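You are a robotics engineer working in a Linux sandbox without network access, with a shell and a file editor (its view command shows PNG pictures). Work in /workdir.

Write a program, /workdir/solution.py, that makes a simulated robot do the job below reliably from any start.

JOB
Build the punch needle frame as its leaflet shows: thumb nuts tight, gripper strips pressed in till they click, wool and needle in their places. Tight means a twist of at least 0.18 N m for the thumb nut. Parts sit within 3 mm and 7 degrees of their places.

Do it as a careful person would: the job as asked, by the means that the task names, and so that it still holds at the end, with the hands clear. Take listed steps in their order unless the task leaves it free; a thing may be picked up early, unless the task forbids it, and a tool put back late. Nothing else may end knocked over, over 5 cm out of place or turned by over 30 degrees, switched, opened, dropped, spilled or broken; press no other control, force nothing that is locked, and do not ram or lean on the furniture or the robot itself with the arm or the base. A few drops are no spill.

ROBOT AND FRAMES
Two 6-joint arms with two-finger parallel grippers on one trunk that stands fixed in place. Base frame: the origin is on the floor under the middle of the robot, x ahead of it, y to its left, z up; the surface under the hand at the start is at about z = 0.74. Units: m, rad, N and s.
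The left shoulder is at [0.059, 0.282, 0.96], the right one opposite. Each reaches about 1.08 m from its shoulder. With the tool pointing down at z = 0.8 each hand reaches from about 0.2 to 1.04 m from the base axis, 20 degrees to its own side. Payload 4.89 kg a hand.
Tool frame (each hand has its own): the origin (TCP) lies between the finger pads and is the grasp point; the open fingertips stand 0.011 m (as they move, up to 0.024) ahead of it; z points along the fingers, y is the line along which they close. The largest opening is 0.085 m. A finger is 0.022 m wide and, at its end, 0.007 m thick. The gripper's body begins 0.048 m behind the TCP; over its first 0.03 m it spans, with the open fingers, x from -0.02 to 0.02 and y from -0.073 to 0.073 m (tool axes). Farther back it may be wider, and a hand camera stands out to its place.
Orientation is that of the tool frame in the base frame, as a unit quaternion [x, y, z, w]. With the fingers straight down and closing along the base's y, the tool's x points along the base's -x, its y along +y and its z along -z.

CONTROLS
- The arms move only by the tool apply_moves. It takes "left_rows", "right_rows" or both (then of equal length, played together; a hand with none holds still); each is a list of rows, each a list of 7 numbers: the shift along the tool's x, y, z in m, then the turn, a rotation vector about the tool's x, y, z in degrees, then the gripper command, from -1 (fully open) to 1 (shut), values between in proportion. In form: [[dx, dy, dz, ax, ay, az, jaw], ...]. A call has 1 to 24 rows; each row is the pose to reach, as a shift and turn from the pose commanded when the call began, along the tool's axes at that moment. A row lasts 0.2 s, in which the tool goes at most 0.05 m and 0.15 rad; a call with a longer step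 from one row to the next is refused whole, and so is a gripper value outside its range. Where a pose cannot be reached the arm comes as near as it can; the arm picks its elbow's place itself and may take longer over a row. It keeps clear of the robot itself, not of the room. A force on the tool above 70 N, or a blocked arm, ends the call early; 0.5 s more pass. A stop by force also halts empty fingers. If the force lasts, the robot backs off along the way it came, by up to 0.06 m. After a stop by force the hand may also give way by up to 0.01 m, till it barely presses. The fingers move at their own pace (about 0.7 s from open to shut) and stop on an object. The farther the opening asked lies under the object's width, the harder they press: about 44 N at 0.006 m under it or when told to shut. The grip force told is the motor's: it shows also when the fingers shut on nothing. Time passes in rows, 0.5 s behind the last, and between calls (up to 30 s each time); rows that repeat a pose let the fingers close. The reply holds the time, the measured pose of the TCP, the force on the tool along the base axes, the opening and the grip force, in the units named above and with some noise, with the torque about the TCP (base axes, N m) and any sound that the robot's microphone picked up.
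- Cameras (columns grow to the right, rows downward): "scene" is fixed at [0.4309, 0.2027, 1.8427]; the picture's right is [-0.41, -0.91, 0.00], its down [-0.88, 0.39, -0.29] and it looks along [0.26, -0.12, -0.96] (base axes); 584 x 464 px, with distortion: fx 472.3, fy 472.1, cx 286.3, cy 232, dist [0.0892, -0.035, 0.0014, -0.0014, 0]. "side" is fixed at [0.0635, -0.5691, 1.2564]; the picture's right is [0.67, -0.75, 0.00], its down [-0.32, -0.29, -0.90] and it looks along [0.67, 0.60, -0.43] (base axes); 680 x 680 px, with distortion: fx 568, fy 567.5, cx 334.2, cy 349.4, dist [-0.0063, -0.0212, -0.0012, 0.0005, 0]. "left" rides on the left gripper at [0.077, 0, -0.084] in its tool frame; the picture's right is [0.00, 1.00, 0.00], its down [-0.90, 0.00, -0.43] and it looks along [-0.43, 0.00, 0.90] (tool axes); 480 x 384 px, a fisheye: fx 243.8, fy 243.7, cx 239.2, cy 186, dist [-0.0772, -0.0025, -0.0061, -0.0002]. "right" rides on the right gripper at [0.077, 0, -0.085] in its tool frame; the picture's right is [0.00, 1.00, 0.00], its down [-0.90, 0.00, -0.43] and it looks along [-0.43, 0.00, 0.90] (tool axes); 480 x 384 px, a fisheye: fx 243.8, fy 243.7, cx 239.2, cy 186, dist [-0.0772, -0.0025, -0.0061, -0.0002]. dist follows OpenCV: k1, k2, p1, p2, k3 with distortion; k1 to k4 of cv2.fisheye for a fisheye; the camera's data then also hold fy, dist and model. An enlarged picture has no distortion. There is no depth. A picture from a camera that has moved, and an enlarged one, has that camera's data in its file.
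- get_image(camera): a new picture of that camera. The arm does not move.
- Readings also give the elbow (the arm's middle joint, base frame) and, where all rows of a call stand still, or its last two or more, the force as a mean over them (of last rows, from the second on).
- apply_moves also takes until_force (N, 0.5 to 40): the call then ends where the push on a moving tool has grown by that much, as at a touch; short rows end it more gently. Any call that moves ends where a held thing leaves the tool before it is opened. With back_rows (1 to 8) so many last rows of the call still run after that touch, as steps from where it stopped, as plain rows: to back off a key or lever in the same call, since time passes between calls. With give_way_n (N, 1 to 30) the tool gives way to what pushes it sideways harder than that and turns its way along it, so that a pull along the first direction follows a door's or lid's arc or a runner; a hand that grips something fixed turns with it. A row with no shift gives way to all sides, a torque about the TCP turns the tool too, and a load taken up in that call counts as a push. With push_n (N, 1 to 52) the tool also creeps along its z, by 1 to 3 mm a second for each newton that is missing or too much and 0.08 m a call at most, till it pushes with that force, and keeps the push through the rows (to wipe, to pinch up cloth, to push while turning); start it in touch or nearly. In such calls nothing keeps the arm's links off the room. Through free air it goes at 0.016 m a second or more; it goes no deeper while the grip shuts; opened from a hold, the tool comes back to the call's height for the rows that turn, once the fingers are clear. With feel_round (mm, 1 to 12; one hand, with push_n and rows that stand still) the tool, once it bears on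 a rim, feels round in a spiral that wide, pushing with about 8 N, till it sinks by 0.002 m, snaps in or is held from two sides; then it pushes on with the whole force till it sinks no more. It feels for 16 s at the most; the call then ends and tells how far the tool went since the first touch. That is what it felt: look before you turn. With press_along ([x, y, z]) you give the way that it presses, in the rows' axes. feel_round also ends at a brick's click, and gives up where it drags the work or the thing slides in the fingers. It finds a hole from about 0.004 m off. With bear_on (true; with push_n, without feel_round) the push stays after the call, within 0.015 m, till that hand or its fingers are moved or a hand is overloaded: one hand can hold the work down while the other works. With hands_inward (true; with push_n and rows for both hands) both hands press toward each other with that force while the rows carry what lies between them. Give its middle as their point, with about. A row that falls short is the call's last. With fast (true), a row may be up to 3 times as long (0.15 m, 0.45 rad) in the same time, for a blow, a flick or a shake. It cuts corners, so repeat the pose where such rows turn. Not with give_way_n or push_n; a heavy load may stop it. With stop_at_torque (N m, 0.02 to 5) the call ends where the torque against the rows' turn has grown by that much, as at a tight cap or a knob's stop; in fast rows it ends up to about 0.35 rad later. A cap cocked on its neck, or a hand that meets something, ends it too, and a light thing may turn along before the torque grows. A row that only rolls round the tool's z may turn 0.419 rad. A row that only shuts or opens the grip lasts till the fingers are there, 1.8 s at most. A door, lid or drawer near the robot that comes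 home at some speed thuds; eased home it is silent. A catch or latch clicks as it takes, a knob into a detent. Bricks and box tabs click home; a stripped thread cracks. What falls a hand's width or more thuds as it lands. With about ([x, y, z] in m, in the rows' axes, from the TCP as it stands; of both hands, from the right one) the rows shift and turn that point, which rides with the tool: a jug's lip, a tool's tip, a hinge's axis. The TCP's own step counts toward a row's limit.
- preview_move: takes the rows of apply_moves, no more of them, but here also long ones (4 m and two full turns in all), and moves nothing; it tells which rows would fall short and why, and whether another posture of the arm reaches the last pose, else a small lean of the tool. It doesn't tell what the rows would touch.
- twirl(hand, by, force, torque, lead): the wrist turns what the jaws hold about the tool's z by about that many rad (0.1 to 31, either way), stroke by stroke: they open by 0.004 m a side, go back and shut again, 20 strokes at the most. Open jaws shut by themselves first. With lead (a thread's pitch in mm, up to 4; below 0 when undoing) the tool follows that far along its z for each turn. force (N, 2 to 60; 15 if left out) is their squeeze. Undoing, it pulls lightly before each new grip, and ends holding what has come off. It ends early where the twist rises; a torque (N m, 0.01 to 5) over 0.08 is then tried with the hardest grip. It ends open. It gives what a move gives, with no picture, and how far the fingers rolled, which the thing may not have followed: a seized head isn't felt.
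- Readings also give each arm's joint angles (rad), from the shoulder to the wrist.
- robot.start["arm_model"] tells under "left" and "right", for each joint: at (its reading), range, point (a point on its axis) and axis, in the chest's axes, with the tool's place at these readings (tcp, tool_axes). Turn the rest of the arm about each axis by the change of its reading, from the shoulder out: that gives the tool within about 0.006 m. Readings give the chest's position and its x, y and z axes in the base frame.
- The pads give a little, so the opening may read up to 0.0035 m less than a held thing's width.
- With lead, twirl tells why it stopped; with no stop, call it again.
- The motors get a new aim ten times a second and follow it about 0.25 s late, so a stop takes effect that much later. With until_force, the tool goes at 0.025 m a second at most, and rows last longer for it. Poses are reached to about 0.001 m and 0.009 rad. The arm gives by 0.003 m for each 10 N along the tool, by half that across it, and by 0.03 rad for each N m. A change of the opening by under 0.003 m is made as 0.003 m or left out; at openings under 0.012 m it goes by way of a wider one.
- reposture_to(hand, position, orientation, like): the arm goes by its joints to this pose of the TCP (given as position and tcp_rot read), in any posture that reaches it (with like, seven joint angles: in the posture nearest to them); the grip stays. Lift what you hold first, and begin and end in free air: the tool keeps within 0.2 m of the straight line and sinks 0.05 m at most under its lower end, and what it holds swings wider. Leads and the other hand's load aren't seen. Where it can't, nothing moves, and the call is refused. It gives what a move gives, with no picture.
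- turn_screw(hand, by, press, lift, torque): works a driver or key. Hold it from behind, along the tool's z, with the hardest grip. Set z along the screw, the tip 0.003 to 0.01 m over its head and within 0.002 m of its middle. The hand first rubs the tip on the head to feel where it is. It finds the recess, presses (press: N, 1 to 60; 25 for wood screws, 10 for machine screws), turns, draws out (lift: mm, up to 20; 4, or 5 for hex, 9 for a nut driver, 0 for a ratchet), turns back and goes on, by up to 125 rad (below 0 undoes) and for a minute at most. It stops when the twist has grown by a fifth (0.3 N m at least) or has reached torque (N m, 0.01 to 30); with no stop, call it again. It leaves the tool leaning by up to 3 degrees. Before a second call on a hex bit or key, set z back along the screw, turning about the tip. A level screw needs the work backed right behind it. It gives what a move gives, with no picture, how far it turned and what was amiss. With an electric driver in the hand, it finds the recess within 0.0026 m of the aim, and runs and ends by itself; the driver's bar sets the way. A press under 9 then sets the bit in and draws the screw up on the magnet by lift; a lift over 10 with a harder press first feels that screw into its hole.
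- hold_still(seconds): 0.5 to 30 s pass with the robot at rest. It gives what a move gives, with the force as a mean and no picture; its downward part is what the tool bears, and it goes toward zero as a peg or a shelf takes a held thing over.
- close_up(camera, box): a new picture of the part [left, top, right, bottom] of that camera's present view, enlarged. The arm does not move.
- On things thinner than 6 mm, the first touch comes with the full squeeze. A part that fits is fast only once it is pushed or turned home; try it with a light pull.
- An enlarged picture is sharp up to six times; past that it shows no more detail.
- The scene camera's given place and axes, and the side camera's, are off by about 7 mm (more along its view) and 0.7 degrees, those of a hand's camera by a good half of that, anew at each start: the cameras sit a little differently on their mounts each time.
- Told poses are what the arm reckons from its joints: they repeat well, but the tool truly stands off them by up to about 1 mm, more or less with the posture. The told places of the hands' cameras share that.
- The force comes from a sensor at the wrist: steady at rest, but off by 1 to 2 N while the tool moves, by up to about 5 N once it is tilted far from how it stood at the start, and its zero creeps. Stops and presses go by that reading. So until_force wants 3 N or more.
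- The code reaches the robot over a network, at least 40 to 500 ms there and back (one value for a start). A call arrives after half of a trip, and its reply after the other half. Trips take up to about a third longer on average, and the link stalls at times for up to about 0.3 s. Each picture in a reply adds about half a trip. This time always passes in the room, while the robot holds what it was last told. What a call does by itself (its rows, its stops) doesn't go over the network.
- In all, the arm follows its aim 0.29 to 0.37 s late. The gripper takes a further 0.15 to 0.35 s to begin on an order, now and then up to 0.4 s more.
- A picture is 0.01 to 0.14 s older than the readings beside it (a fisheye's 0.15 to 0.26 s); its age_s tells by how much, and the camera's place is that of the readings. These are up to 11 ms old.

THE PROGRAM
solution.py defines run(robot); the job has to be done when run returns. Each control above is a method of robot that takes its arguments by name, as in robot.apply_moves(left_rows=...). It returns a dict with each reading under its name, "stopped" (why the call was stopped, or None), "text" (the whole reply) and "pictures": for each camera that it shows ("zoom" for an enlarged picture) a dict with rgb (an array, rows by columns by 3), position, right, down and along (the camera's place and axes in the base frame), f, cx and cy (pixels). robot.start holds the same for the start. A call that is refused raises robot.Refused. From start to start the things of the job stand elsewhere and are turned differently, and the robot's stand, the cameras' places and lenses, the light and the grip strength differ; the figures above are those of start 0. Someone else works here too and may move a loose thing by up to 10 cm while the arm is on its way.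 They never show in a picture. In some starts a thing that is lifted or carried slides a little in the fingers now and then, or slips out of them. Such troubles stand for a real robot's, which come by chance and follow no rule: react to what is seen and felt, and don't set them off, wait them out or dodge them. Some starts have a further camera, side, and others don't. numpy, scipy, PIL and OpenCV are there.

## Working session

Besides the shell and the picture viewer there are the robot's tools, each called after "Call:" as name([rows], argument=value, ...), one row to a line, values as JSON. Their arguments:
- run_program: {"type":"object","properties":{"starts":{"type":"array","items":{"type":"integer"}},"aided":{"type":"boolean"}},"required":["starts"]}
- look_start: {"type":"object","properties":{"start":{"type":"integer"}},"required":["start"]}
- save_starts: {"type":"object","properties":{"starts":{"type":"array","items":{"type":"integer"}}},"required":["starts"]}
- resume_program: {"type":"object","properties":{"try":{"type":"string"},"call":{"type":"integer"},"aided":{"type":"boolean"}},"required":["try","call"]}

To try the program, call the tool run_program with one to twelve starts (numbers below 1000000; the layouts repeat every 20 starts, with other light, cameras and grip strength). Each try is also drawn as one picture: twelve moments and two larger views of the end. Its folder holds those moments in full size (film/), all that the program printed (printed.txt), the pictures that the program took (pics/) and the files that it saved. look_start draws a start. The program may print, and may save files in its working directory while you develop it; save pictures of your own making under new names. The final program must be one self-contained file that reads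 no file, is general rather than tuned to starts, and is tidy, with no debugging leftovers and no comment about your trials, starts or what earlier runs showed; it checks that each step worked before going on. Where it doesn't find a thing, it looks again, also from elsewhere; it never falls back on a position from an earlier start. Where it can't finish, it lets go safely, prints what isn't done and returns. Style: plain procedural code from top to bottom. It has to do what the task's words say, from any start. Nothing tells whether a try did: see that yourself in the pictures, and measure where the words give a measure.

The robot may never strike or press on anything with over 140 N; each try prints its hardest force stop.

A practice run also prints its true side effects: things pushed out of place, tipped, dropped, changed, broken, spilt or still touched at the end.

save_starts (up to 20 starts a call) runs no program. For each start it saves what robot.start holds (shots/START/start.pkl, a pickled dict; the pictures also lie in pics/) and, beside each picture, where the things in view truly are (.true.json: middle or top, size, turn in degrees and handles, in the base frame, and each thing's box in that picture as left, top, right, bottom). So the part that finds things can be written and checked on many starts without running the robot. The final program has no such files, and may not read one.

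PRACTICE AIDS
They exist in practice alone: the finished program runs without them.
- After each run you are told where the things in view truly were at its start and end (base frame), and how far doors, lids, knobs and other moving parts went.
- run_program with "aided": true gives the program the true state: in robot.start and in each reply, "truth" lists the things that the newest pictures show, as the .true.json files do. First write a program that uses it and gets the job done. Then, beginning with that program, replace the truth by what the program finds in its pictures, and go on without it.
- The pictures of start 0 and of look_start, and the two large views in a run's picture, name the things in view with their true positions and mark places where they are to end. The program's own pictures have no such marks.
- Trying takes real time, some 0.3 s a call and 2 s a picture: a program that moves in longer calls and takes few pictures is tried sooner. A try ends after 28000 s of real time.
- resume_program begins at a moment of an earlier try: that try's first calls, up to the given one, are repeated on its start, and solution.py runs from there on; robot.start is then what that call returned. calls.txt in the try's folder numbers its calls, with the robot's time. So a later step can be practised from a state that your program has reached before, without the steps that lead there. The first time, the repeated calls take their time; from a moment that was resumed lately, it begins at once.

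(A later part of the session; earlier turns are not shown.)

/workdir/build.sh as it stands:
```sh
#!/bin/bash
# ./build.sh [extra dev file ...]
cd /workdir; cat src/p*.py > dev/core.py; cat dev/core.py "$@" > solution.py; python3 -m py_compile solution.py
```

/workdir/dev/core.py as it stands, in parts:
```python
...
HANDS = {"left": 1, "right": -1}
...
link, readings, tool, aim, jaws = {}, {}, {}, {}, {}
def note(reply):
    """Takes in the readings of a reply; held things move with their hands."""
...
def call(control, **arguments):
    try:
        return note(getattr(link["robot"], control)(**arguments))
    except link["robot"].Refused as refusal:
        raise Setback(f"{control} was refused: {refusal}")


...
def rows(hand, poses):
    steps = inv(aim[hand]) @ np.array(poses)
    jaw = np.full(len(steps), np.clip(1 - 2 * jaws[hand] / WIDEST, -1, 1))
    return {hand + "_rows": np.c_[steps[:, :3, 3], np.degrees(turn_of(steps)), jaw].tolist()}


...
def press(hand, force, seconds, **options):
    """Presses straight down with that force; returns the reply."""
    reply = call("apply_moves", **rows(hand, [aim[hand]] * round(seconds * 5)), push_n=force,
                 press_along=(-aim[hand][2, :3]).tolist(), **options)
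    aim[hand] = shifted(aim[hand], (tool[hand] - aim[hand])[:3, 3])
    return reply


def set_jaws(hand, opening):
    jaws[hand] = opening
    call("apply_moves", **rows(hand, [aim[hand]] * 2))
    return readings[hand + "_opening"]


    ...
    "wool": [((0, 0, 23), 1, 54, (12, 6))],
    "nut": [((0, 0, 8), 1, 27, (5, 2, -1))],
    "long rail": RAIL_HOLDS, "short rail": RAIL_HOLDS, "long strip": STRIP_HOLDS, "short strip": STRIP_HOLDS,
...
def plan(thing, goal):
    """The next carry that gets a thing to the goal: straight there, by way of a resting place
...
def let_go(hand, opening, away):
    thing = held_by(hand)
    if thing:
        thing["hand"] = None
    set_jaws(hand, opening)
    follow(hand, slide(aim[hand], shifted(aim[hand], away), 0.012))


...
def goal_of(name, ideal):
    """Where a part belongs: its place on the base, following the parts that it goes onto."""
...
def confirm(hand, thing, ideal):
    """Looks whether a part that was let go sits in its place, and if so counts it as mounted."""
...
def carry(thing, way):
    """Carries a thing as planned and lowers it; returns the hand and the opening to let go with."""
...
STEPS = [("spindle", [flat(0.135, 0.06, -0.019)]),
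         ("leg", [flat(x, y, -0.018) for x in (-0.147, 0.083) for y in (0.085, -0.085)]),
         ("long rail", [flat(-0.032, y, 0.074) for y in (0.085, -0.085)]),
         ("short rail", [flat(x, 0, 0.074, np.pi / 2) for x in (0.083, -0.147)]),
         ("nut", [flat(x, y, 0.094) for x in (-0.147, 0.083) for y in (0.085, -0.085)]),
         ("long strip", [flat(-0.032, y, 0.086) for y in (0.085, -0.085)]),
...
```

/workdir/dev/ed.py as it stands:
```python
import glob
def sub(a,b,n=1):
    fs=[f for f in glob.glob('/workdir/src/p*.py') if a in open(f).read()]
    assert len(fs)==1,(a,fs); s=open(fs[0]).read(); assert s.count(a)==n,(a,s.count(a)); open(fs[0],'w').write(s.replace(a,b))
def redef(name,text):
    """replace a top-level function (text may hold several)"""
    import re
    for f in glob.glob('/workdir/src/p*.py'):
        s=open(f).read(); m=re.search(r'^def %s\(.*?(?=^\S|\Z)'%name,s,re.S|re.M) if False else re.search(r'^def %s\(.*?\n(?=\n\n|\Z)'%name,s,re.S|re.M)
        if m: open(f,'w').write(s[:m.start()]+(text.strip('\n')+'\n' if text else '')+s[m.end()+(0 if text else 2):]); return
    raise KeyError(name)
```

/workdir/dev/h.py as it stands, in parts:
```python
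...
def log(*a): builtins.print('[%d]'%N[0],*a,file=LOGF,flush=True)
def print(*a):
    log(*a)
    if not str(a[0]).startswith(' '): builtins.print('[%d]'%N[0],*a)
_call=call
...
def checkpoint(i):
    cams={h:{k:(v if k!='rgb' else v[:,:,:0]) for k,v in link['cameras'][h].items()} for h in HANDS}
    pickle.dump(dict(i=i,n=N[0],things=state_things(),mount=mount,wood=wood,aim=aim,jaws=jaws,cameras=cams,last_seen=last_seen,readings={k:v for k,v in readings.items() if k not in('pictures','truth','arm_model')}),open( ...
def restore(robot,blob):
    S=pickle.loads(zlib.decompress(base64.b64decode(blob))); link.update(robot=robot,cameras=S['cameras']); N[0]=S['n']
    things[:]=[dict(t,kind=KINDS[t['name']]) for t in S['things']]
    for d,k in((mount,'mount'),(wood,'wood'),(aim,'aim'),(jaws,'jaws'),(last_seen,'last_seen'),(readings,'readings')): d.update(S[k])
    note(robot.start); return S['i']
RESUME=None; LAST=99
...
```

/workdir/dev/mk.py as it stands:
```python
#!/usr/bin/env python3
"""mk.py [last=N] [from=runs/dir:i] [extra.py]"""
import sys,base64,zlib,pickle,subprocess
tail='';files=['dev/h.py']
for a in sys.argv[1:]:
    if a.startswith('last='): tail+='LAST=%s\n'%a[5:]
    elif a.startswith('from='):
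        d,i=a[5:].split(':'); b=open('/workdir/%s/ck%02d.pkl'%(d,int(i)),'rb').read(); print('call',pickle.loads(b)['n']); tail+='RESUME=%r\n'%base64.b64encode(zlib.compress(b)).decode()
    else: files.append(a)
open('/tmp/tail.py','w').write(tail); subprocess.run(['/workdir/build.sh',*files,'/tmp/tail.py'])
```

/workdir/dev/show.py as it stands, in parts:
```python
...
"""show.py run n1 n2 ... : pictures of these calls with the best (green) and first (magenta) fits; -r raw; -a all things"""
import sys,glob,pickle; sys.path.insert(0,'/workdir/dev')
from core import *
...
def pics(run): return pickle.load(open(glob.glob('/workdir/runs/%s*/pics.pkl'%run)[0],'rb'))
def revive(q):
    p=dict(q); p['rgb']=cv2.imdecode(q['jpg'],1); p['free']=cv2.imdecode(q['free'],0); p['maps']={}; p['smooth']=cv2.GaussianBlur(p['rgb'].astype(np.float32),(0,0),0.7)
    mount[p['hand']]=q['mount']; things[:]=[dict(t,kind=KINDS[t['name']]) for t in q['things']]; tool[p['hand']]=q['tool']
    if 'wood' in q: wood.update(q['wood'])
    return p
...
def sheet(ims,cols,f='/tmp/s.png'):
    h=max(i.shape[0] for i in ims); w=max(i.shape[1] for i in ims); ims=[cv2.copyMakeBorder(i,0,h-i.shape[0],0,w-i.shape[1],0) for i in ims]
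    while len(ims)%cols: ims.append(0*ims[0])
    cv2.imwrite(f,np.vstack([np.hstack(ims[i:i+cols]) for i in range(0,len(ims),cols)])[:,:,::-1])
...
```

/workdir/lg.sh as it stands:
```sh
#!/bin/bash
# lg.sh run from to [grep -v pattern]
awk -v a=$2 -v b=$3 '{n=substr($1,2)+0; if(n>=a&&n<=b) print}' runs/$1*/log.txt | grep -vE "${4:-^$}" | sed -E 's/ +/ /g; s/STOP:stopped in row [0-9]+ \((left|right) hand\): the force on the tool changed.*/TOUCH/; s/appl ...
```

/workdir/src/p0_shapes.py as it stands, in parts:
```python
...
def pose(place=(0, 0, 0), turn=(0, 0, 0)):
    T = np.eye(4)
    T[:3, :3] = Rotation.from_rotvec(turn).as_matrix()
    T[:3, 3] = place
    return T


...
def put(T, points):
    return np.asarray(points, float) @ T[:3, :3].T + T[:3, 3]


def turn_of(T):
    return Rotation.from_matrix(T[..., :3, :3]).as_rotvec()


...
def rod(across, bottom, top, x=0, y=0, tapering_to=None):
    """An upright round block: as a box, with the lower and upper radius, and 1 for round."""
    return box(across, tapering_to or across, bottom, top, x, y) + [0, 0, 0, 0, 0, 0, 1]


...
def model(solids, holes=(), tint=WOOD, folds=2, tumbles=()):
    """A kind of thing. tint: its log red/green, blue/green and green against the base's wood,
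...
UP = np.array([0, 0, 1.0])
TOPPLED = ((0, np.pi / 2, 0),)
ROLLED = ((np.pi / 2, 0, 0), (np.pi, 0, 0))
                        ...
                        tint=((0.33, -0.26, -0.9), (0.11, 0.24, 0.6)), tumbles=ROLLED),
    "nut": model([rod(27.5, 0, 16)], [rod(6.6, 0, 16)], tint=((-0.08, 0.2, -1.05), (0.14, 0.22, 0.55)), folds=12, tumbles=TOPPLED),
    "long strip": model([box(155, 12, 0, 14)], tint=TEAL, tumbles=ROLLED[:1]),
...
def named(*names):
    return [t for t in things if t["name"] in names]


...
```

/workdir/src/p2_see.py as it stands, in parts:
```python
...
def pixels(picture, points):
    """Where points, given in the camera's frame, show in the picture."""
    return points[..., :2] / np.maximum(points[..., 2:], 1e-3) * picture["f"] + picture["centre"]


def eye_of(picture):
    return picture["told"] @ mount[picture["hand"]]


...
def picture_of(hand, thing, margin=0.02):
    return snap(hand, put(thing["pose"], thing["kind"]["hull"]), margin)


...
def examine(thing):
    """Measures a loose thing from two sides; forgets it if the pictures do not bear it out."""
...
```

Call:
resume_program(try="runs/011_start27", call=280)

```text
start 27: the program ran to its end; ended at 833 s after 121 calls; force stops 0; side effects: none; picture: runs/012_start27/film.png
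truly, at the start (base frame, m): frame base middle [0.629, 0.114, 0.763], turned -91.0 degrees; frame leg middle [0.501, -0.291, 0.813], turned -91.0 degrees; frame leg middle [0.573, -0.292, 0.813], turned -91.0 degrees; frame leg middle [0.645, -0.293, 0.813], turned -91.0 degrees; frame leg middle [0.717, -0.294, 0.813], turned -91.0 degrees; long rail middle [0.592, 0.565, 0.756], turned 5.0 degrees; long rail middle [0.597, 0.507, 0.756], turned 5.0 degrees; short rail middle [0.602, 0.449, 0.756], turned 5.0 degrees; short rail middle [0.608, 0.392, 0.756], turned 5.0 degrees; wool spindle middle [0.71, -0.193, 0.791], turned -91.0 degrees; rug wool cake middle [0.46, -0.01, 0.767], turned -90.0 degrees; rug needle middle [0.71, -0.238, 0.809], turned -91.0 degrees; thumb nut middle [0.473, 0.235, 0.754], turned 166.0 degrees; thumb nut middle [0.47, 0.179, 0.754], turned 17.0 degrees; thumb nut middle [0.46, 0.129, 0.754], turned -90.0 degrees; thumb nut middle [0.461, 0.054, 0.754], turned -145.0 degrees
truly, at the end (base frame, m): frame base middle [0.629, 0.115, 0.763], turned -91.0 degrees; frame leg middle [0.542, 0.033, 0.809], turned -90.0 degrees; frame leg middle [0.546, 0.263, 0.809], turned 1.0 degrees; frame leg middle [0.713, 0.03, 0.809], turned -91.0 degrees; frame leg middle [0.716, 0.26, 0.809], turned -1.0 degrees; long rail middle [0.544, 0.147, 0.849], turned -91.0 degrees; long rail middle [0.715, 0.145, 0.849], turned -91.0 degrees; short rail middle [0.631, 0.261, 0.849], turned -1.0 degrees; short rail middle [0.628, 0.031, 0.849], turned -1.0 degrees; wool spindle middle [0.687, -0.021, 0.787], turned -61.0 degrees; rug wool cake middle [0.46, -0.01, 0.767], turned -90.0 degrees; rug needle middle [0.71, -0.239, 0.809], turned -90.0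 degrees; thumb nut middle [0.663, 0.27, 0.867], turned -6.0 degrees; thumb nut middle [0.641, 0.202, 0.772], turned 53.0 degrees; thumb nut middle [0.46, 0.129, 0.754], turned -90.0 degrees; thumb nut middle [0.461, 0.054, 0.754], turned -145.0 degrees
[291] Setback: the fingers met something on their way to the short rail.
[296] Setback: the short rail is not where it was seen.
[365] Setback: the nut does not sit in its place.
[370] Setback: the nut is not where it was seen.
[400] Setback: the nut does not sit in its place.
[401] GAVE UP a nut could not be mounted
```

```bash
cd /workdir && W=330 ./lg.sh 012 313 401 'examine|trim|CHECK|hold_still| ! '; python3 dev/show.py 012 351 352 353 363 365 400
```

```text
[313] fit check_grip short rail 0.97 d [-0.1 0.1 0.2] [ 0 -8 -4] at [640.5 407.5 795.8] 
[315] fit check_grip short rail 0.90 d [ 0.1 0.2 -0.3] [0 2 0] at [631.6 261.1 882. ] 
[316] fit check_base base 0.72 d [-0.5 0.2 -0. ] [0 0 3] at [629.1 114.4 764.3] 
[320] . left {'until_force': 5.0} p [631.6 260.6 887.8] F [0.0, 0.1, -1.1] M [0.0, -0.01, 0.03] w 29.9 g 43 TOUCH
[320] lower short rail short 19.2
[321] . left {'push_n': 10, 'feel_round': 3} p [631.7 259.4 878.4] F [-0.8, 1.3, 1.0] M [0.01, -0.01, -0.04] w 29.9 g 43 STOP:stopped in row 5 (left hand): it sank and bears again, or is held from two sides; the commanded pose is now the measured one the left tool went since the first touch: [-0.0003, -0.0013, -0.0077] / stopped
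[322] . left {'until_force': 5.0} p [631.7 259.5 878.3] F [-0.7, 0.3, 0.9] M [0.05, 0.02, -0.03] w 29.9 g 43 TOUCH
[322] felt round 9.7
[325] fit check_grip short rail 0.96 d [-0.6 -0.1 -0.6] [ 0 35 4] at [631.2 261.5 882.8] 
[326] fit check_base base 0.90 d [-0.1 1.2 0.1] [0 0 1] at [629. 115.6 764.5] 
[329] . left {'until_force': 5.0} p [630.2 262.1 875.1] F [-0.3, -0.2, -1.1] M [0.06, -0.05, 0.0] w 29.9 g 44 TOUCH
[329] lower short rail short 7.0
[330] . left {'push_n': 10, 'feel_round': 3} p [631.3 260.5 867.7] F [-1.7, -0.2, 1.2] M [0.07, -0.06, 0.02] w 29.9 g 43 STOP:stopped in row 5 (left hand): it sank and bears again, or is held from two sides; the commanded pose is now the measured one the left tool went since the first touch: [0.0009, -0.0016, -0.0063] / stopped 
[331] . left {'until_force': 5.0} p [631.2 260.5 867.7] F [-0.5, -0.1, -0.5] M [0.04, -0.25, 0.02] w 29.9 g 43 TOUCH
[331] felt round -0.3
[337] fit check_base base 0.85 d [-0.3 -1.7 0.8] [ 0 0 -3] at [628.7 113.9 765.2] 
[337] fit confirm short rail 0.74 d [ 1.2 -0.3 -0.1] [0 0 2] at [632.1 260.5 839.1] 
[337] fit confirm short rail 0.75 d [ 0. -0.2 0.4] [-26 -2 0] at [632.1 260.1 839.5] 
[337] confirm 0.75 1.2 0.1 0.1
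[337] == 9 nut
[341] plan nut left cost 0.57 lean 15 open 39 grasp [ 5.6 0. 28.9] 1s
[344] fit pick nut 0.69 d [0.3 0.1 0.1] [0 0 0] at [474.6 235. 745.2] 
[348] . left {'until_force': 5.0} p [469.5 235.6 773.8] F [-0.8, -0.3, -0.2] M [0.08, -0.09, -0.01] w 39.3 g 0 
[349] closed w 26.9 g 42 [-0.9, -0.1, -0.1]
[351] fit check_grip nut 0.79 d [-0.2 0.1 -0.6] [ 0 -6 0] at [475. 235.9 795.3] 
[353] fit check_grip nut 0.81 d [-2.7 0.1 2.5] [ 0 -61 0] at [719.1 257.7 891.4] 
[354] fit check_base base 0.86 d [0.2 0.2 0. ] [1 0 3] at [628.9 114. 765.3] 
[355] fit take_aim leg 0.70 d [0.3 0.6 0. ] [0 0 1] at [716.1 260.4 747.5] 
[358] . left {'until_force': 5.0} p [709.9 263.9 900.5] F [-0.9, 0.5, 0.5] M [-0.03, -0.06, 0.0] w 26.9 g 43 TOUCH
[358] lower nut short 10.5
[359] . twirl left {'hand': 'left', 'by': 12, 'force': 15, 'torque': 0.25, 'lead': 1.0} p [709.4 265.4 898.6] F [-0.8, 0.7, -0.1] M [0.08, 0.0, 0.0] w 16.8 g 44 STOP:the grip shut on nothing fingers rolled: 2.094 / strokes: 2 / stopped: the grip shut on nothing
[365] fit check_base base 0.84 d [ 0.6 0.8 -0.2] [ 0 0 -3] at [629.5 114.8 765. ] 
[365] fit confirm nut 0.16 d [-2.7 4.5 -0.3] [ 0 0 10] at [714. 265.4 858.9] 
[365] fit confirm nut 0.28 d [-12.6 0.7 -1.1] [ 7 -64 -35] at [704.6 261.7 858. ] 
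[365] confirm 0.28 12.5 2.0 3.7
[365] Setback: the nut does not sit in its place.
[370] Setback: the nut is not where it was seen.
[375] plan nut left cost 0.18 lean 0 open 39 grasp [-0. 0. 29.6] 1s
[378] fit pick nut 0.83 d [ 0.2 0.3 -0.1] [0 0 0] at [471.2 179.4 745.6] 
[382] . left {'until_force': 5.0} p [471.2 180.1 775. ] F [-0.8, -0.3, 0.2] M [0.07, -0.14, 0.02] w 39.3 g 0 
[383] closed w 27.2 g 42 [-0.6, -0.7, 0.0]
[385] fit check_grip nut 0.83 d [-3.2 -0.5 2.5] [ 0 -65 0] at [474.3 181.5 793. ] 
[387] fit check_grip nut 0.84 d [0.1 0.1 0.2] [0 2 0] at [716.4 261.3 892.8] 
[388] fit check_base base 0.91 d [-0.1 -0.2 -0.2] [0 0 0] at [629.4 114.6 764.9] 
[389] fit take_aim leg 0.00 d [-0. 0. -0.] [0 0 0] at [717. 260.7 747.1] 
[393] . left {'until_force': 5.0} p [714.8 261.5 899.2] F [-1.3, -0.2, 1.7] M [0.0, -0.11, 0.03] w 26.9 g 42 TOUCH
[393] lower nut short 7.8
[394] . twirl left {'hand': 'left', 'by': 12, 'force': 15, 'torque': 0.25, 'lead': 1.0} p [715.7 260.8 896.7] F [-0.5, -0.4, 0.0] M [0.09, -0.1, 0.02] w 0.0 g 31 STOP:the grip shut on nothing fingers rolled: 2.618 / strokes: 2 / stopped: the grip shut on nothing
[400] fit check_base base 0.79 d [-0.1 -0.1 0.3] [0 0 1] at [629.3 114.5 765.2] 
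[400] fit confirm nut 0.01 d [-1.6 0.5 -0.2] [0 0 0] at [714.8 261.1 859.1] 
[400] fit confirm nut 0.00 d [-1.5 0.2 -1.5] [-3 0 0] at [715. 260.7 857.8] 
[400] confirm 0.01 1.8 0.2 0.1
[400] Setback: the nut does not sit in its place.
[401] GAVE UP a nut could not be mounted
```

View /tmp/s.png

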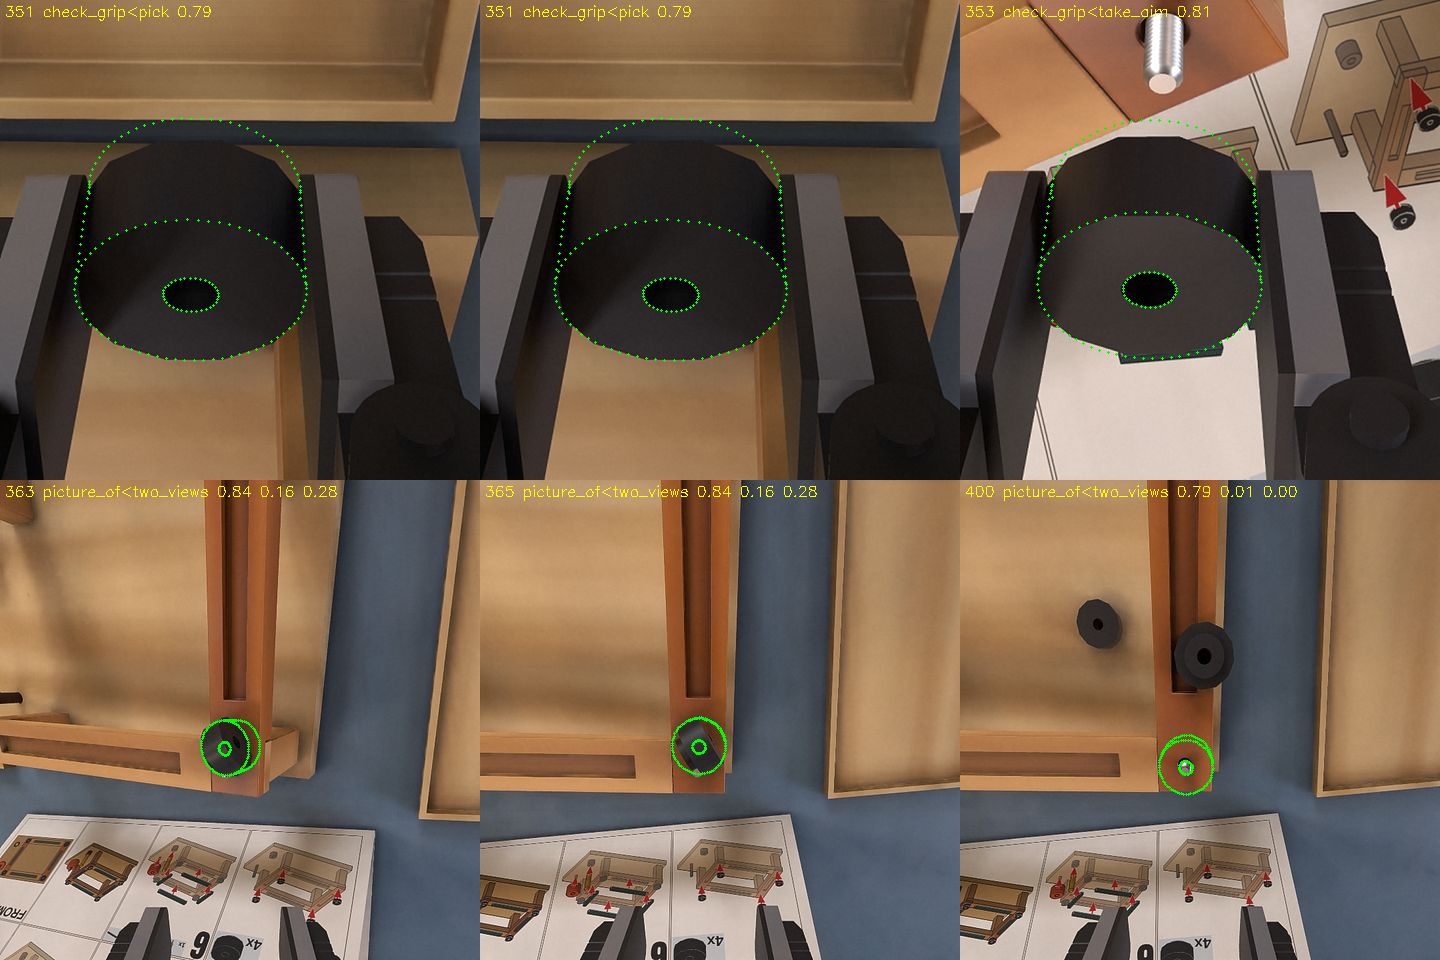

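```bash
cd /workdir && cat > /tmp/t.py <<'EOF'
import sys,time; sys.path.insert(0,'/workdir/dev')
from show import *
P=pics('012'); ims=[]
def crop(n,pt,r=45,g=0.55):
    q=[q for q in P if q['n']==n][0]; p=revive(q); u,v=pixels(p,put(inv(eye_of(p)),pt)).astype(int); im=cv2.copyMakeBorder(p['rgb'],99,99,99,99,0)[v+99-r:v+99+r,u+99-r:u+99+r]
    ims.append(cv2.resize(((im/255.)**g*255).astype(np.uint8),(400,400),interpolation=cv2.INTER_CUBIC))
print([(q['n'],q['by'][-12:]) for q in P if q['n']>337])
crop(398,(0.663,0.27,0.867)); crop(400,(0.663,0.27,0.867)); crop(368,(0.712,0.263,0.866),130); crop(370,(0.712,0.263,0.866),130); crop(339,(0.473,0.235,0.754),100)
q=[q for q in P if q['n']==385][0]; ims.append(cv2.resize(((revive(q)['rgb']/255.)**.5*255).astype(np.uint8),(400,400)))
sheet(ims,3)
EOF
python3 /tmp/t.py; ls pics runs | head -50
```

```text
[(339, 'of<two_views'), (341, 'of<two_views'), (344, 'ture_of<pick'), (351, 'ck_grip<pick'), (353, 'rip<take_aim'), (354, 'ke_aim<lower'), (355, '_of<take_aim'), (363, 'of<two_views'), (365, 'of<two_views'), (368, 'of<two_views'), (370, 'of<two_views'), (373, 'of<two_views'), (375, 'of<two_views'), (378, 'ture_of<pick'), (385, 'ck_grip<pick'), (387, 'rip<take_aim'), (388, 'ke_aim<lower'), (389, '_of<take_aim'), (398, 'of<two_views'), (400, 'of<two_views')]
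pics:
a.png
b.png
scenes0.png
scenes18.png
scenes9.png

runs:
002_start9
003_start0
003_start1
003_start10
003_start11
003_start12
003_start2
003_start3
003_start4
003_start5
003_start6
003_start7
003_start8
004_start7
005_start7
006_start7
007_start36
008_start22
008_start27
008_start29
008_start30
008_start32
008_start34
008_start37
009_start27
010_start27
011_start27
012_start27
```

View /tmp/s.png

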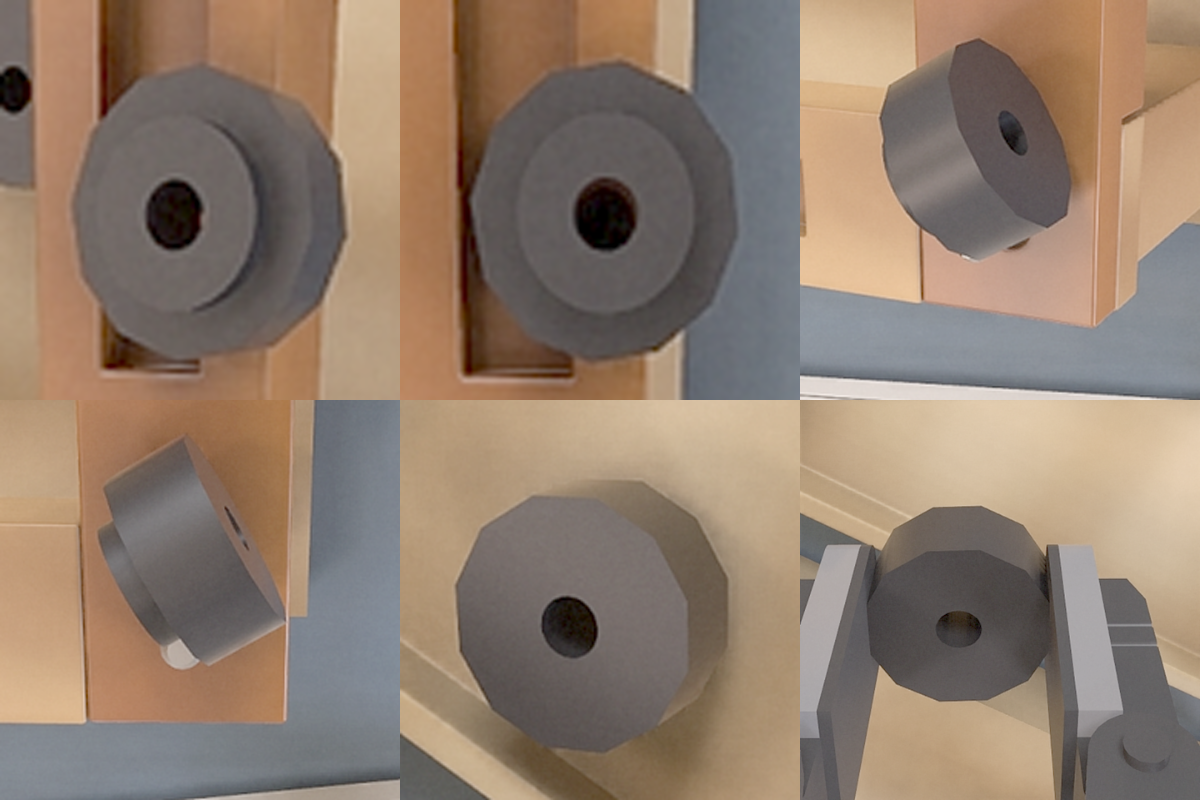

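```bash
cd /workdir && cat > /tmp/e.py <<'EOF'
import sys; sys.path.insert(0,'/workdir/dev')
from ed import *
sub('''model([rod(27.5, 0, 16)], [rod(6.6, 0, 16)], tint=((-0.08, 0.2, -1.05), (0.14, 0.22, 0.55)), folds=12, tumbles=TOPPLED),''',
'''model([rod(18, 0, 4), rod(27.6, 4, 16)], [rod(6.5, 0, 16)],
                 tint=((-0.08, 0.2, -1.05), (0.14, 0.22, 0.55)), folds=12, tumbles=ROLLED),''')
sub('"nut": [((0, 0, 8), 1, 27, (5, 2, -1))]','"nut": [((0, 0, 10), 1, 27, (7, 4, 1))]')
EOF
python3 /tmp/e.py; cat > dev/x2.py <<'EOF'
def run(robot):
  try:
    restore(robot,RESUME); name,ideal='nut',STEPS[4][1][0]
    goal=goal_of(name,ideal); thing=min(named('nut'),key=lambda t:abs(t['pose'][1,3]-0.179)); examine(thing); way=plan(thing,goal); thing['ideal']=ideal
    hand,opening=carry(thing,way); picture_of(hand,thing,0.01); checkpoint(50)
    z=lambda s:log('   ',s,'short %.1f'%((thing['pose']-goal)[2,3]*1e3))
    z('felt'); press(hand,6,1); z('pressed'); press(hand,8,1,feel_round=2); z('round'); picture_of(hand,thing,0.01)
    for k in range(8):
        r=call("twirl",hand=hand,by=20,force=15,torque=0.25,lead=1.0); aim[hand]=tool[hand]; z('twirl'); log(r['text'][-420:].replace('\n',' / ')); picture_of(hand,thing,0.01)
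        if r['stopped']: break
    let_go(hand,opening,.04*UP); confirm(hand,thing,ideal)
  finally: pickle.dump(PICS,open('pics.pkl','wb'))
EOF
python3 dev/mk.py from=runs/012_start27:9 dev/x2.py
```

```text
call 337
```

Call:
resume_program(try="runs/012_start27", call=337)

```text
start 27: the program ran to its end; ended at 918 s after 38 calls; force stops 0; side effects: none; picture: runs/013_start27/film.png
truly, at the start (base frame, m): frame base middle [0.629, 0.114, 0.763], turned -91.0 degrees; frame leg middle [0.501, -0.291, 0.813], turned -91.0 degrees; frame leg middle [0.573, -0.292, 0.813], turned -91.0 degrees; frame leg middle [0.645, -0.293, 0.813], turned -91.0 degrees; frame leg middle [0.717, -0.294, 0.813], turned -91.0 degrees; long rail middle [0.592, 0.565, 0.756], turned 5.0 degrees; long rail middle [0.597, 0.507, 0.756], turned 5.0 degrees; short rail middle [0.602, 0.449, 0.756], turned 5.0 degrees; short rail middle [0.608, 0.392, 0.756], turned 5.0 degrees; wool spindle middle [0.71, -0.193, 0.791], turned -91.0 degrees; rug wool cake middle [0.46, -0.01, 0.767], turned -90.0 degrees; rug needle middle [0.71, -0.238, 0.809], turned -91.0 degrees; thumb nut middle [0.473, 0.235, 0.754], turned 166.0 degrees; thumb nut middle [0.47, 0.179, 0.754], turned 17.0 degrees; thumb nut middle [0.46, 0.129, 0.754], turned -90.0 degrees; thumb nut middle [0.461, 0.054, 0.754], turned -145.0 degrees
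truly, at the end (base frame, m): frame base middle [0.629, 0.115, 0.763], turned -91.0 degrees; frame leg middle [0.543, 0.032, 0.809], turned -91.0 degrees; frame leg middle [0.546, 0.263, 0.809], turned 0.0 degrees; frame leg middle [0.713, 0.031, 0.809], turned -91.0 degrees; frame leg middle [0.716, 0.26, 0.809], turned -3.0 degrees; long rail middle [0.544, 0.147, 0.849], turned -91.0 degrees; long rail middle [0.715, 0.146, 0.849], turned -90.0 degrees; short rail middle [0.63, 0.262, 0.849], turned 0.0 degrees; short rail middle [0.628, 0.032, 0.849], turned 0.0 degrees; wool spindle middle [0.687, -0.021, 0.787], turned -61.0 degrees; rug wool cake middle [0.46, -0.01, 0.767], turned -90.0 degrees; rug needle middle [0.71, -0.239, 0.809], turned -90.0 degrees; thumb nut middle [0.473, 0.235, 0.754], turned 166.0 degrees; thumb nut middle [0.716, 0.26, 0.867], turned -39.0 degrees; thumb nut middle [0.46, 0.129, 0.754], turned -90.0 degrees; thumb nut middle [0.461, 0.054, 0.754], turned -145.0 degrees
```

```bash
cd /workdir && W=420 ./lg.sh 013 337 401 'trim|CHECK|hold_still| ! |mean'; python3 dev/show.py 013 352 358 361 363 365 375
```

```text
[341] fit examine nut 0.92 d [ 0.9 0.5 -0.3] [0 0 0] at [471.3 179.1 745.6] 
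[341] plan nut left cost 0.36 lean 0 open 39 grasp [-0. 0. 29.6] 1s
[344] fit pick nut 0.95 d [ 0. 0.6 -0.1] [0 0 0] at [471.4 179.6 745.5] 
[348] . left {'until_force': 5.0} p [471. 179.8 774.7] F [-1.0, 0.0, 0.3] M [0.02, -0.16, 0.04] w 39.3 g 0 
[349] closed w 27.2 g 42 [-0.7, 0.4, 0.2]
[351] fit check_grip nut 0.95 d [-0.3 -0.1 -0.6] [ 0 -1 0] at [471.3 179.9 795.8] 
[353] fit check_grip nut 0.94 d [ 0.3 0.4 -0.4] [0 0 0] at [715.6 260.2 893.5] 
[354] fit check_base base 0.91 d [ 0.4 0.4 -0. ] [0 0 0] at [629.1 114.3 765.2] 
[355] fit take_aim leg 0.01 d [-0. 0.1 -0. ] [0 0 0] at [716.4 259.8 747.4] 
[359] . left {'until_force': 5.0} p [716.1 258.9 900.8] F [-1.0, 0.3, 1.1] M [-0.03, -0.1, 0.04] w 27.2 g 43 TOUCH
[359] lower nut short 12.9
[360] felt short 12.9
[361] . left {'push_n': 6} p [716.1 258.9 900.7] F [-0.1, 0.6, 4.4] M [-0.01, -0.13, 0.03] w 27.2 g 43 
[361] pressed short 12.8
[362] . left {'push_n': 8, 'feel_round': 2} p [717.1 259.1 893.7] F [-0.7, -0.2, 0.8] M [0.09, -0.13, 0.02] w 27.2 g 43 STOP:stopped in row 5 (left hand): it sank and bears again, or is held from two sides; the commanded pose is now the measured one the left tool went since the first touch: [0.0009, 0.0001, -0.007] / stopped in row 5 (left hand): it sank and bears again, or is held from two sides; the commanded pose 
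[362] round short 5.8
[364] . twirl left {'hand': 'left', 'by': 20, 'force': 15, 'torque': 0.25, 'lead': 1.0} p [716.6 259.9 891.1] F [0.1, -0.2, -0.7] M [0.06, 0.0, 0.03] w 41.1 g 0 fingers rolled: 18.326 / strokes: 7
[364] twirl short 3.2
[366] . twirl left {'hand': 'left', 'by': 20, 'force': 15, 'torque': 0.25, 'lead': 1.0} p [716. 259. 889.4] F [-0.8, 0.1, -0.1] M [0.02, -0.13, 0.03] w 41.1 g 0 fingers rolled: 15.708 / strokes: 6
[366] twirl short 1.5
[368] . twirl left {'hand': 'left', 'by': 20, 'force': 15, 'torque': 0.25, 'lead': 1.0} p [715.7 260.3 889.1] F [-0.7, 0.2, -0.7] M [0.0, -0.11, 0.01] w 41.1 g 0 STOP:the twist at the wrist rose to the torque asked for fingers rolled: 3.944 / strokes: 4 / stopped: the twist at the wrist rose to the torque asked for
[368] twirl short 1.2
[368] ean force: [0.03, 1.11, -0.64] / right_wrist_torque: [-0.12, -0.01, 0.0] / right_opening: 0.0376 / right_grip_force: 0.0 / right_joint angles: [-0.806, -0.41, 0.0, 2.004, 1.593, 1.569, -0.806] / right_elbow: [-0.0521, -0.2931, 1.35] / chest position: [-0.0001, -0.0, 0.9603] / chest axes: [[1.0, 0.0, 0.0], [0.0, 1.0, 0.0], [0.0, 0.0, 1.0]] / fingers rolled: 3.944 / strokes: 4 / stopped: the twist at the wrist ro
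[375] fit check_base base 0.80 d [ 0.3 0.6 -0.8] [-1 0 6] at [629.4 114.9 764.4] 
[375] fit confirm nut 0.77 d [ 1.4 -0.7 0.1] [0 0 0] at [716.8 260.3 858.5] 
[375] confirm 0.77 1.5 0.1 0.0
```

View /tmp/s.png

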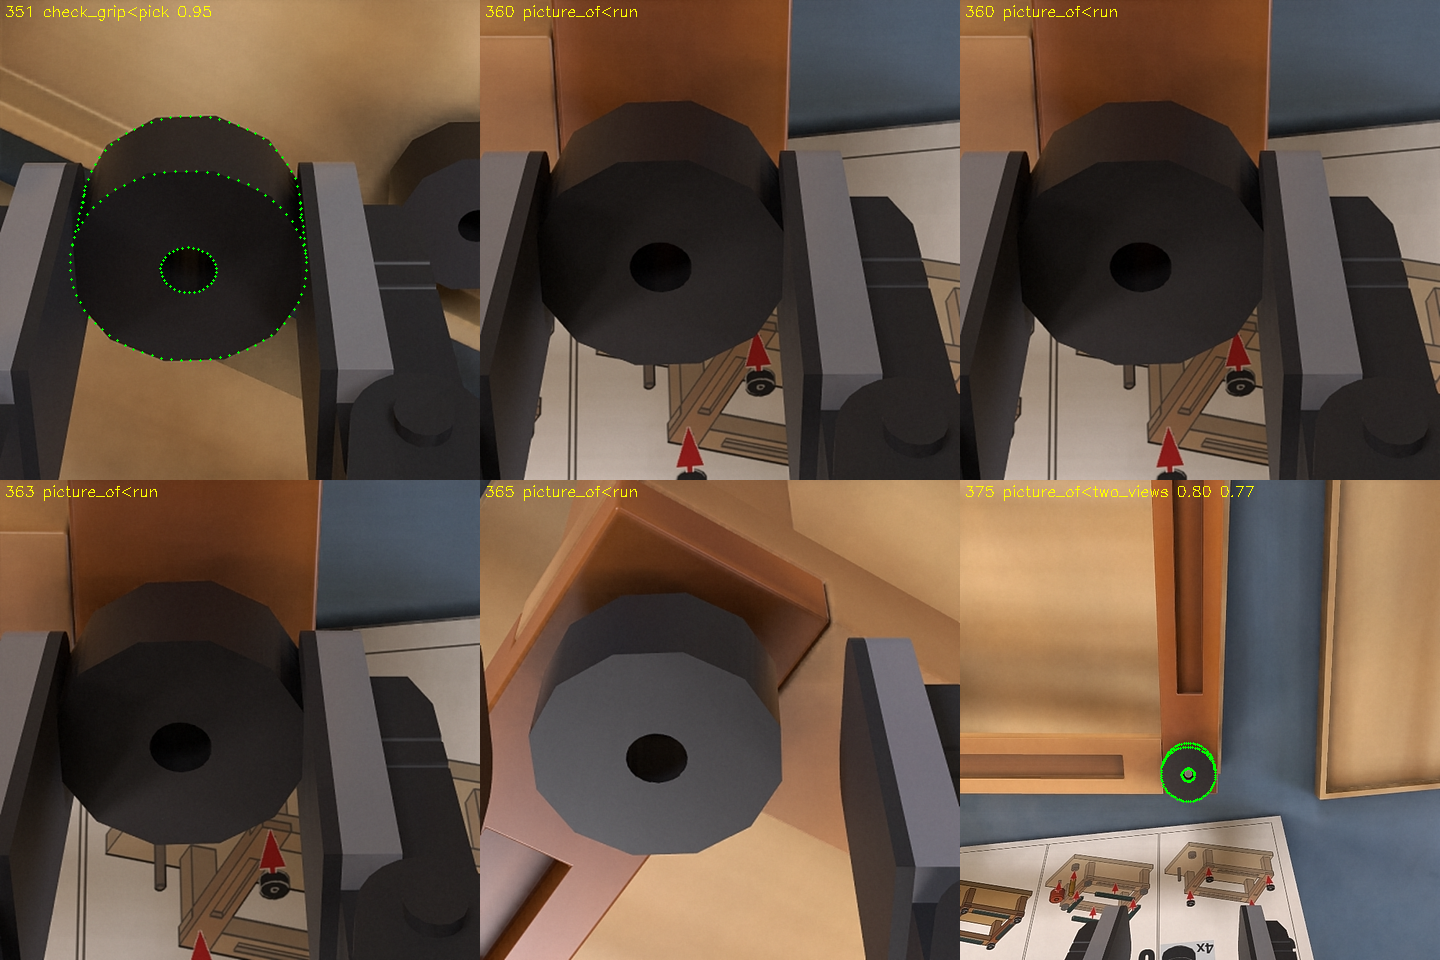

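```bash
cd /workdir && sed -n '86,90p' runs/013_start27/calls.txt >/dev/null; grep -n twirl runs/013_start27/calls.txt; cat > dev/x3.py <<'EOF'
def run(robot):
    link.update(robot=robot); note(robot.start); h='left'
    for k in HANDS: aim[k],jaws[k]=tool[k],readings[k+'_opening']
    set_jaws(h,0.02); T0=tool[h]; out=[]
    def go(a):
        T=aim[h]@pose(turn=(0,0,a)); r=_call('apply_moves',**rows(h,[T,T,T])); aim[h]=T
        out.append('%d:%.2f'%(turn_of(inv(T0)@tool[h])[2]*1e3,r[h+'_wrist_torque'][2])+('!' if 'crack' in r['text'] or 'heard' in r['text'] else ''))
        return abs(r[h+'_wrist_torque'][2])
    for k in range(45):
        if go(0.012)>0.5: break
    print(' '.join(out)); out.clear()
    for k in range(40): go(-0.02)
    print(' '.join(out))
EOF
python3 dev/mk.py dev/x3.py
```

```text
364:364 803.0 s twirl
366:366 870.3 s twirl
368:368 908.1 s twirl
```

Call:
resume_program(try="runs/013_start27", call=368)

```text
start 27: the program ran to its end; ended at 1017 s after 67 calls; force stops 0; side effects: frame nut1 is still touched; picture: runs/014_start27/film.png
truly, at the start (base frame, m): frame base middle [0.629, 0.114, 0.763], turned -91.0 degrees; frame leg middle [0.501, -0.291, 0.813], turned -91.0 degrees; frame leg middle [0.573, -0.292, 0.813], turned -91.0 degrees; frame leg middle [0.645, -0.293, 0.813], turned -91.0 degrees; frame leg middle [0.717, -0.294, 0.813], turned -91.0 degrees; long rail middle [0.592, 0.565, 0.756], turned 5.0 degrees; long rail middle [0.597, 0.507, 0.756], turned 5.0 degrees; short rail middle [0.602, 0.449, 0.756], turned 5.0 degrees; short rail middle [0.608, 0.392, 0.756], turned 5.0 degrees; wool spindle middle [0.71, -0.193, 0.791], turned -91.0 degrees; rug wool cake middle [0.46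, -0.01, 0.767], turned -90.0 degrees; rug needle middle [0.71, -0.238, 0.809], turned -91.0 degrees; thumb nut middle [0.473, 0.235, 0.754], turned 166.0 degrees; thumb nut middle [0.47, 0.179, 0.754], turned 17.0 degrees; thumb nut middle [0.46, 0.129, 0.754], turned -90.0 degrees; thumb nut middle [0.461, 0.054, 0.754], turned -145.0 degrees
truly, at the end (base frame, m): frame base middle [0.629, 0.115, 0.763], turned -91.0 degrees; frame leg middle [0.543, 0.032, 0.809], turned -91.0 degrees; frame leg middle [0.546, 0.262, 0.809], turned -1.0 degrees; frame leg middle [0.714, 0.031, 0.809], turned -91.0 degrees; frame leg middle [0.716, 0.261, 0.809], turned -3.0 degrees; long rail middle [0.544, 0.146, 0.849], turned -91.0 degrees; long rail middle [0.715, 0.147, 0.849], turned -90.0 degrees; short rail middle [0.63, 0.261, 0.849], turned 0.0 degrees; short rail middle [0.629, 0.032, 0.849], turned 0.0 degrees; wool spindle middle [0.687, -0.021, 0.787], turned -61.0 degrees; rug wool cake middle [0.46, -0.01, 0.767], turned -90.0 degrees; rug needle middle [0.71, -0.239, 0.809], turned -90.0 degrees; thumb nut middle [0.473, 0.235, 0.754], turned 166.0 degrees; thumb nut middle [0.716, 0.261, 0.867], turned -12.0 degrees; thumb nut middle [0.46, 0.129, 0.754], turned -90.0 degrees; thumb nut middle [0.461, 0.054, 0.754], turned -145.0 degrees
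[1] 5:0.07 16:0.27 27:0.27 37:0.31 51:0.34 60:0.28 72:0.36 85:0.35 95:0.39 110:0.44 118:0.32 135:0.44 143:0.38 158:0.41 166:0.30 180:0.45 190:0.41 205:0.46 213:0.33 227:0.50 235:0.45 252:0.46 264:0.48 272:0.44 286:0.49 300:0.55
[1] 295:0.09 280:-0.10 258:-0.17 240:-0.21 221:-0.24 201:-0.25 184:-0.27 164:-0.26 143:-0.31 127:-0.35 106:-0.40 85:-0.35 64:-0.38 41:-0.34 24:-0.37 3:-0.34 -17:-0.32 -38:-0.34 -57:-0.23 -77:-0.28 -98:-0.24 -117:-0.23 -136:-0.27 -156:-0.21 -177:-0.19 -198:-0.19 -219:-0.21 -242:-0.17 -261:-0.16 -278:-0.18 -300:-0.15 -324:-0.16 -340:-0.16 -363:-0.13 -381:-0.16 -405:-0.11 -423:-0.13 -446:-0.09 -460:-0.12 -486:-0.07
```

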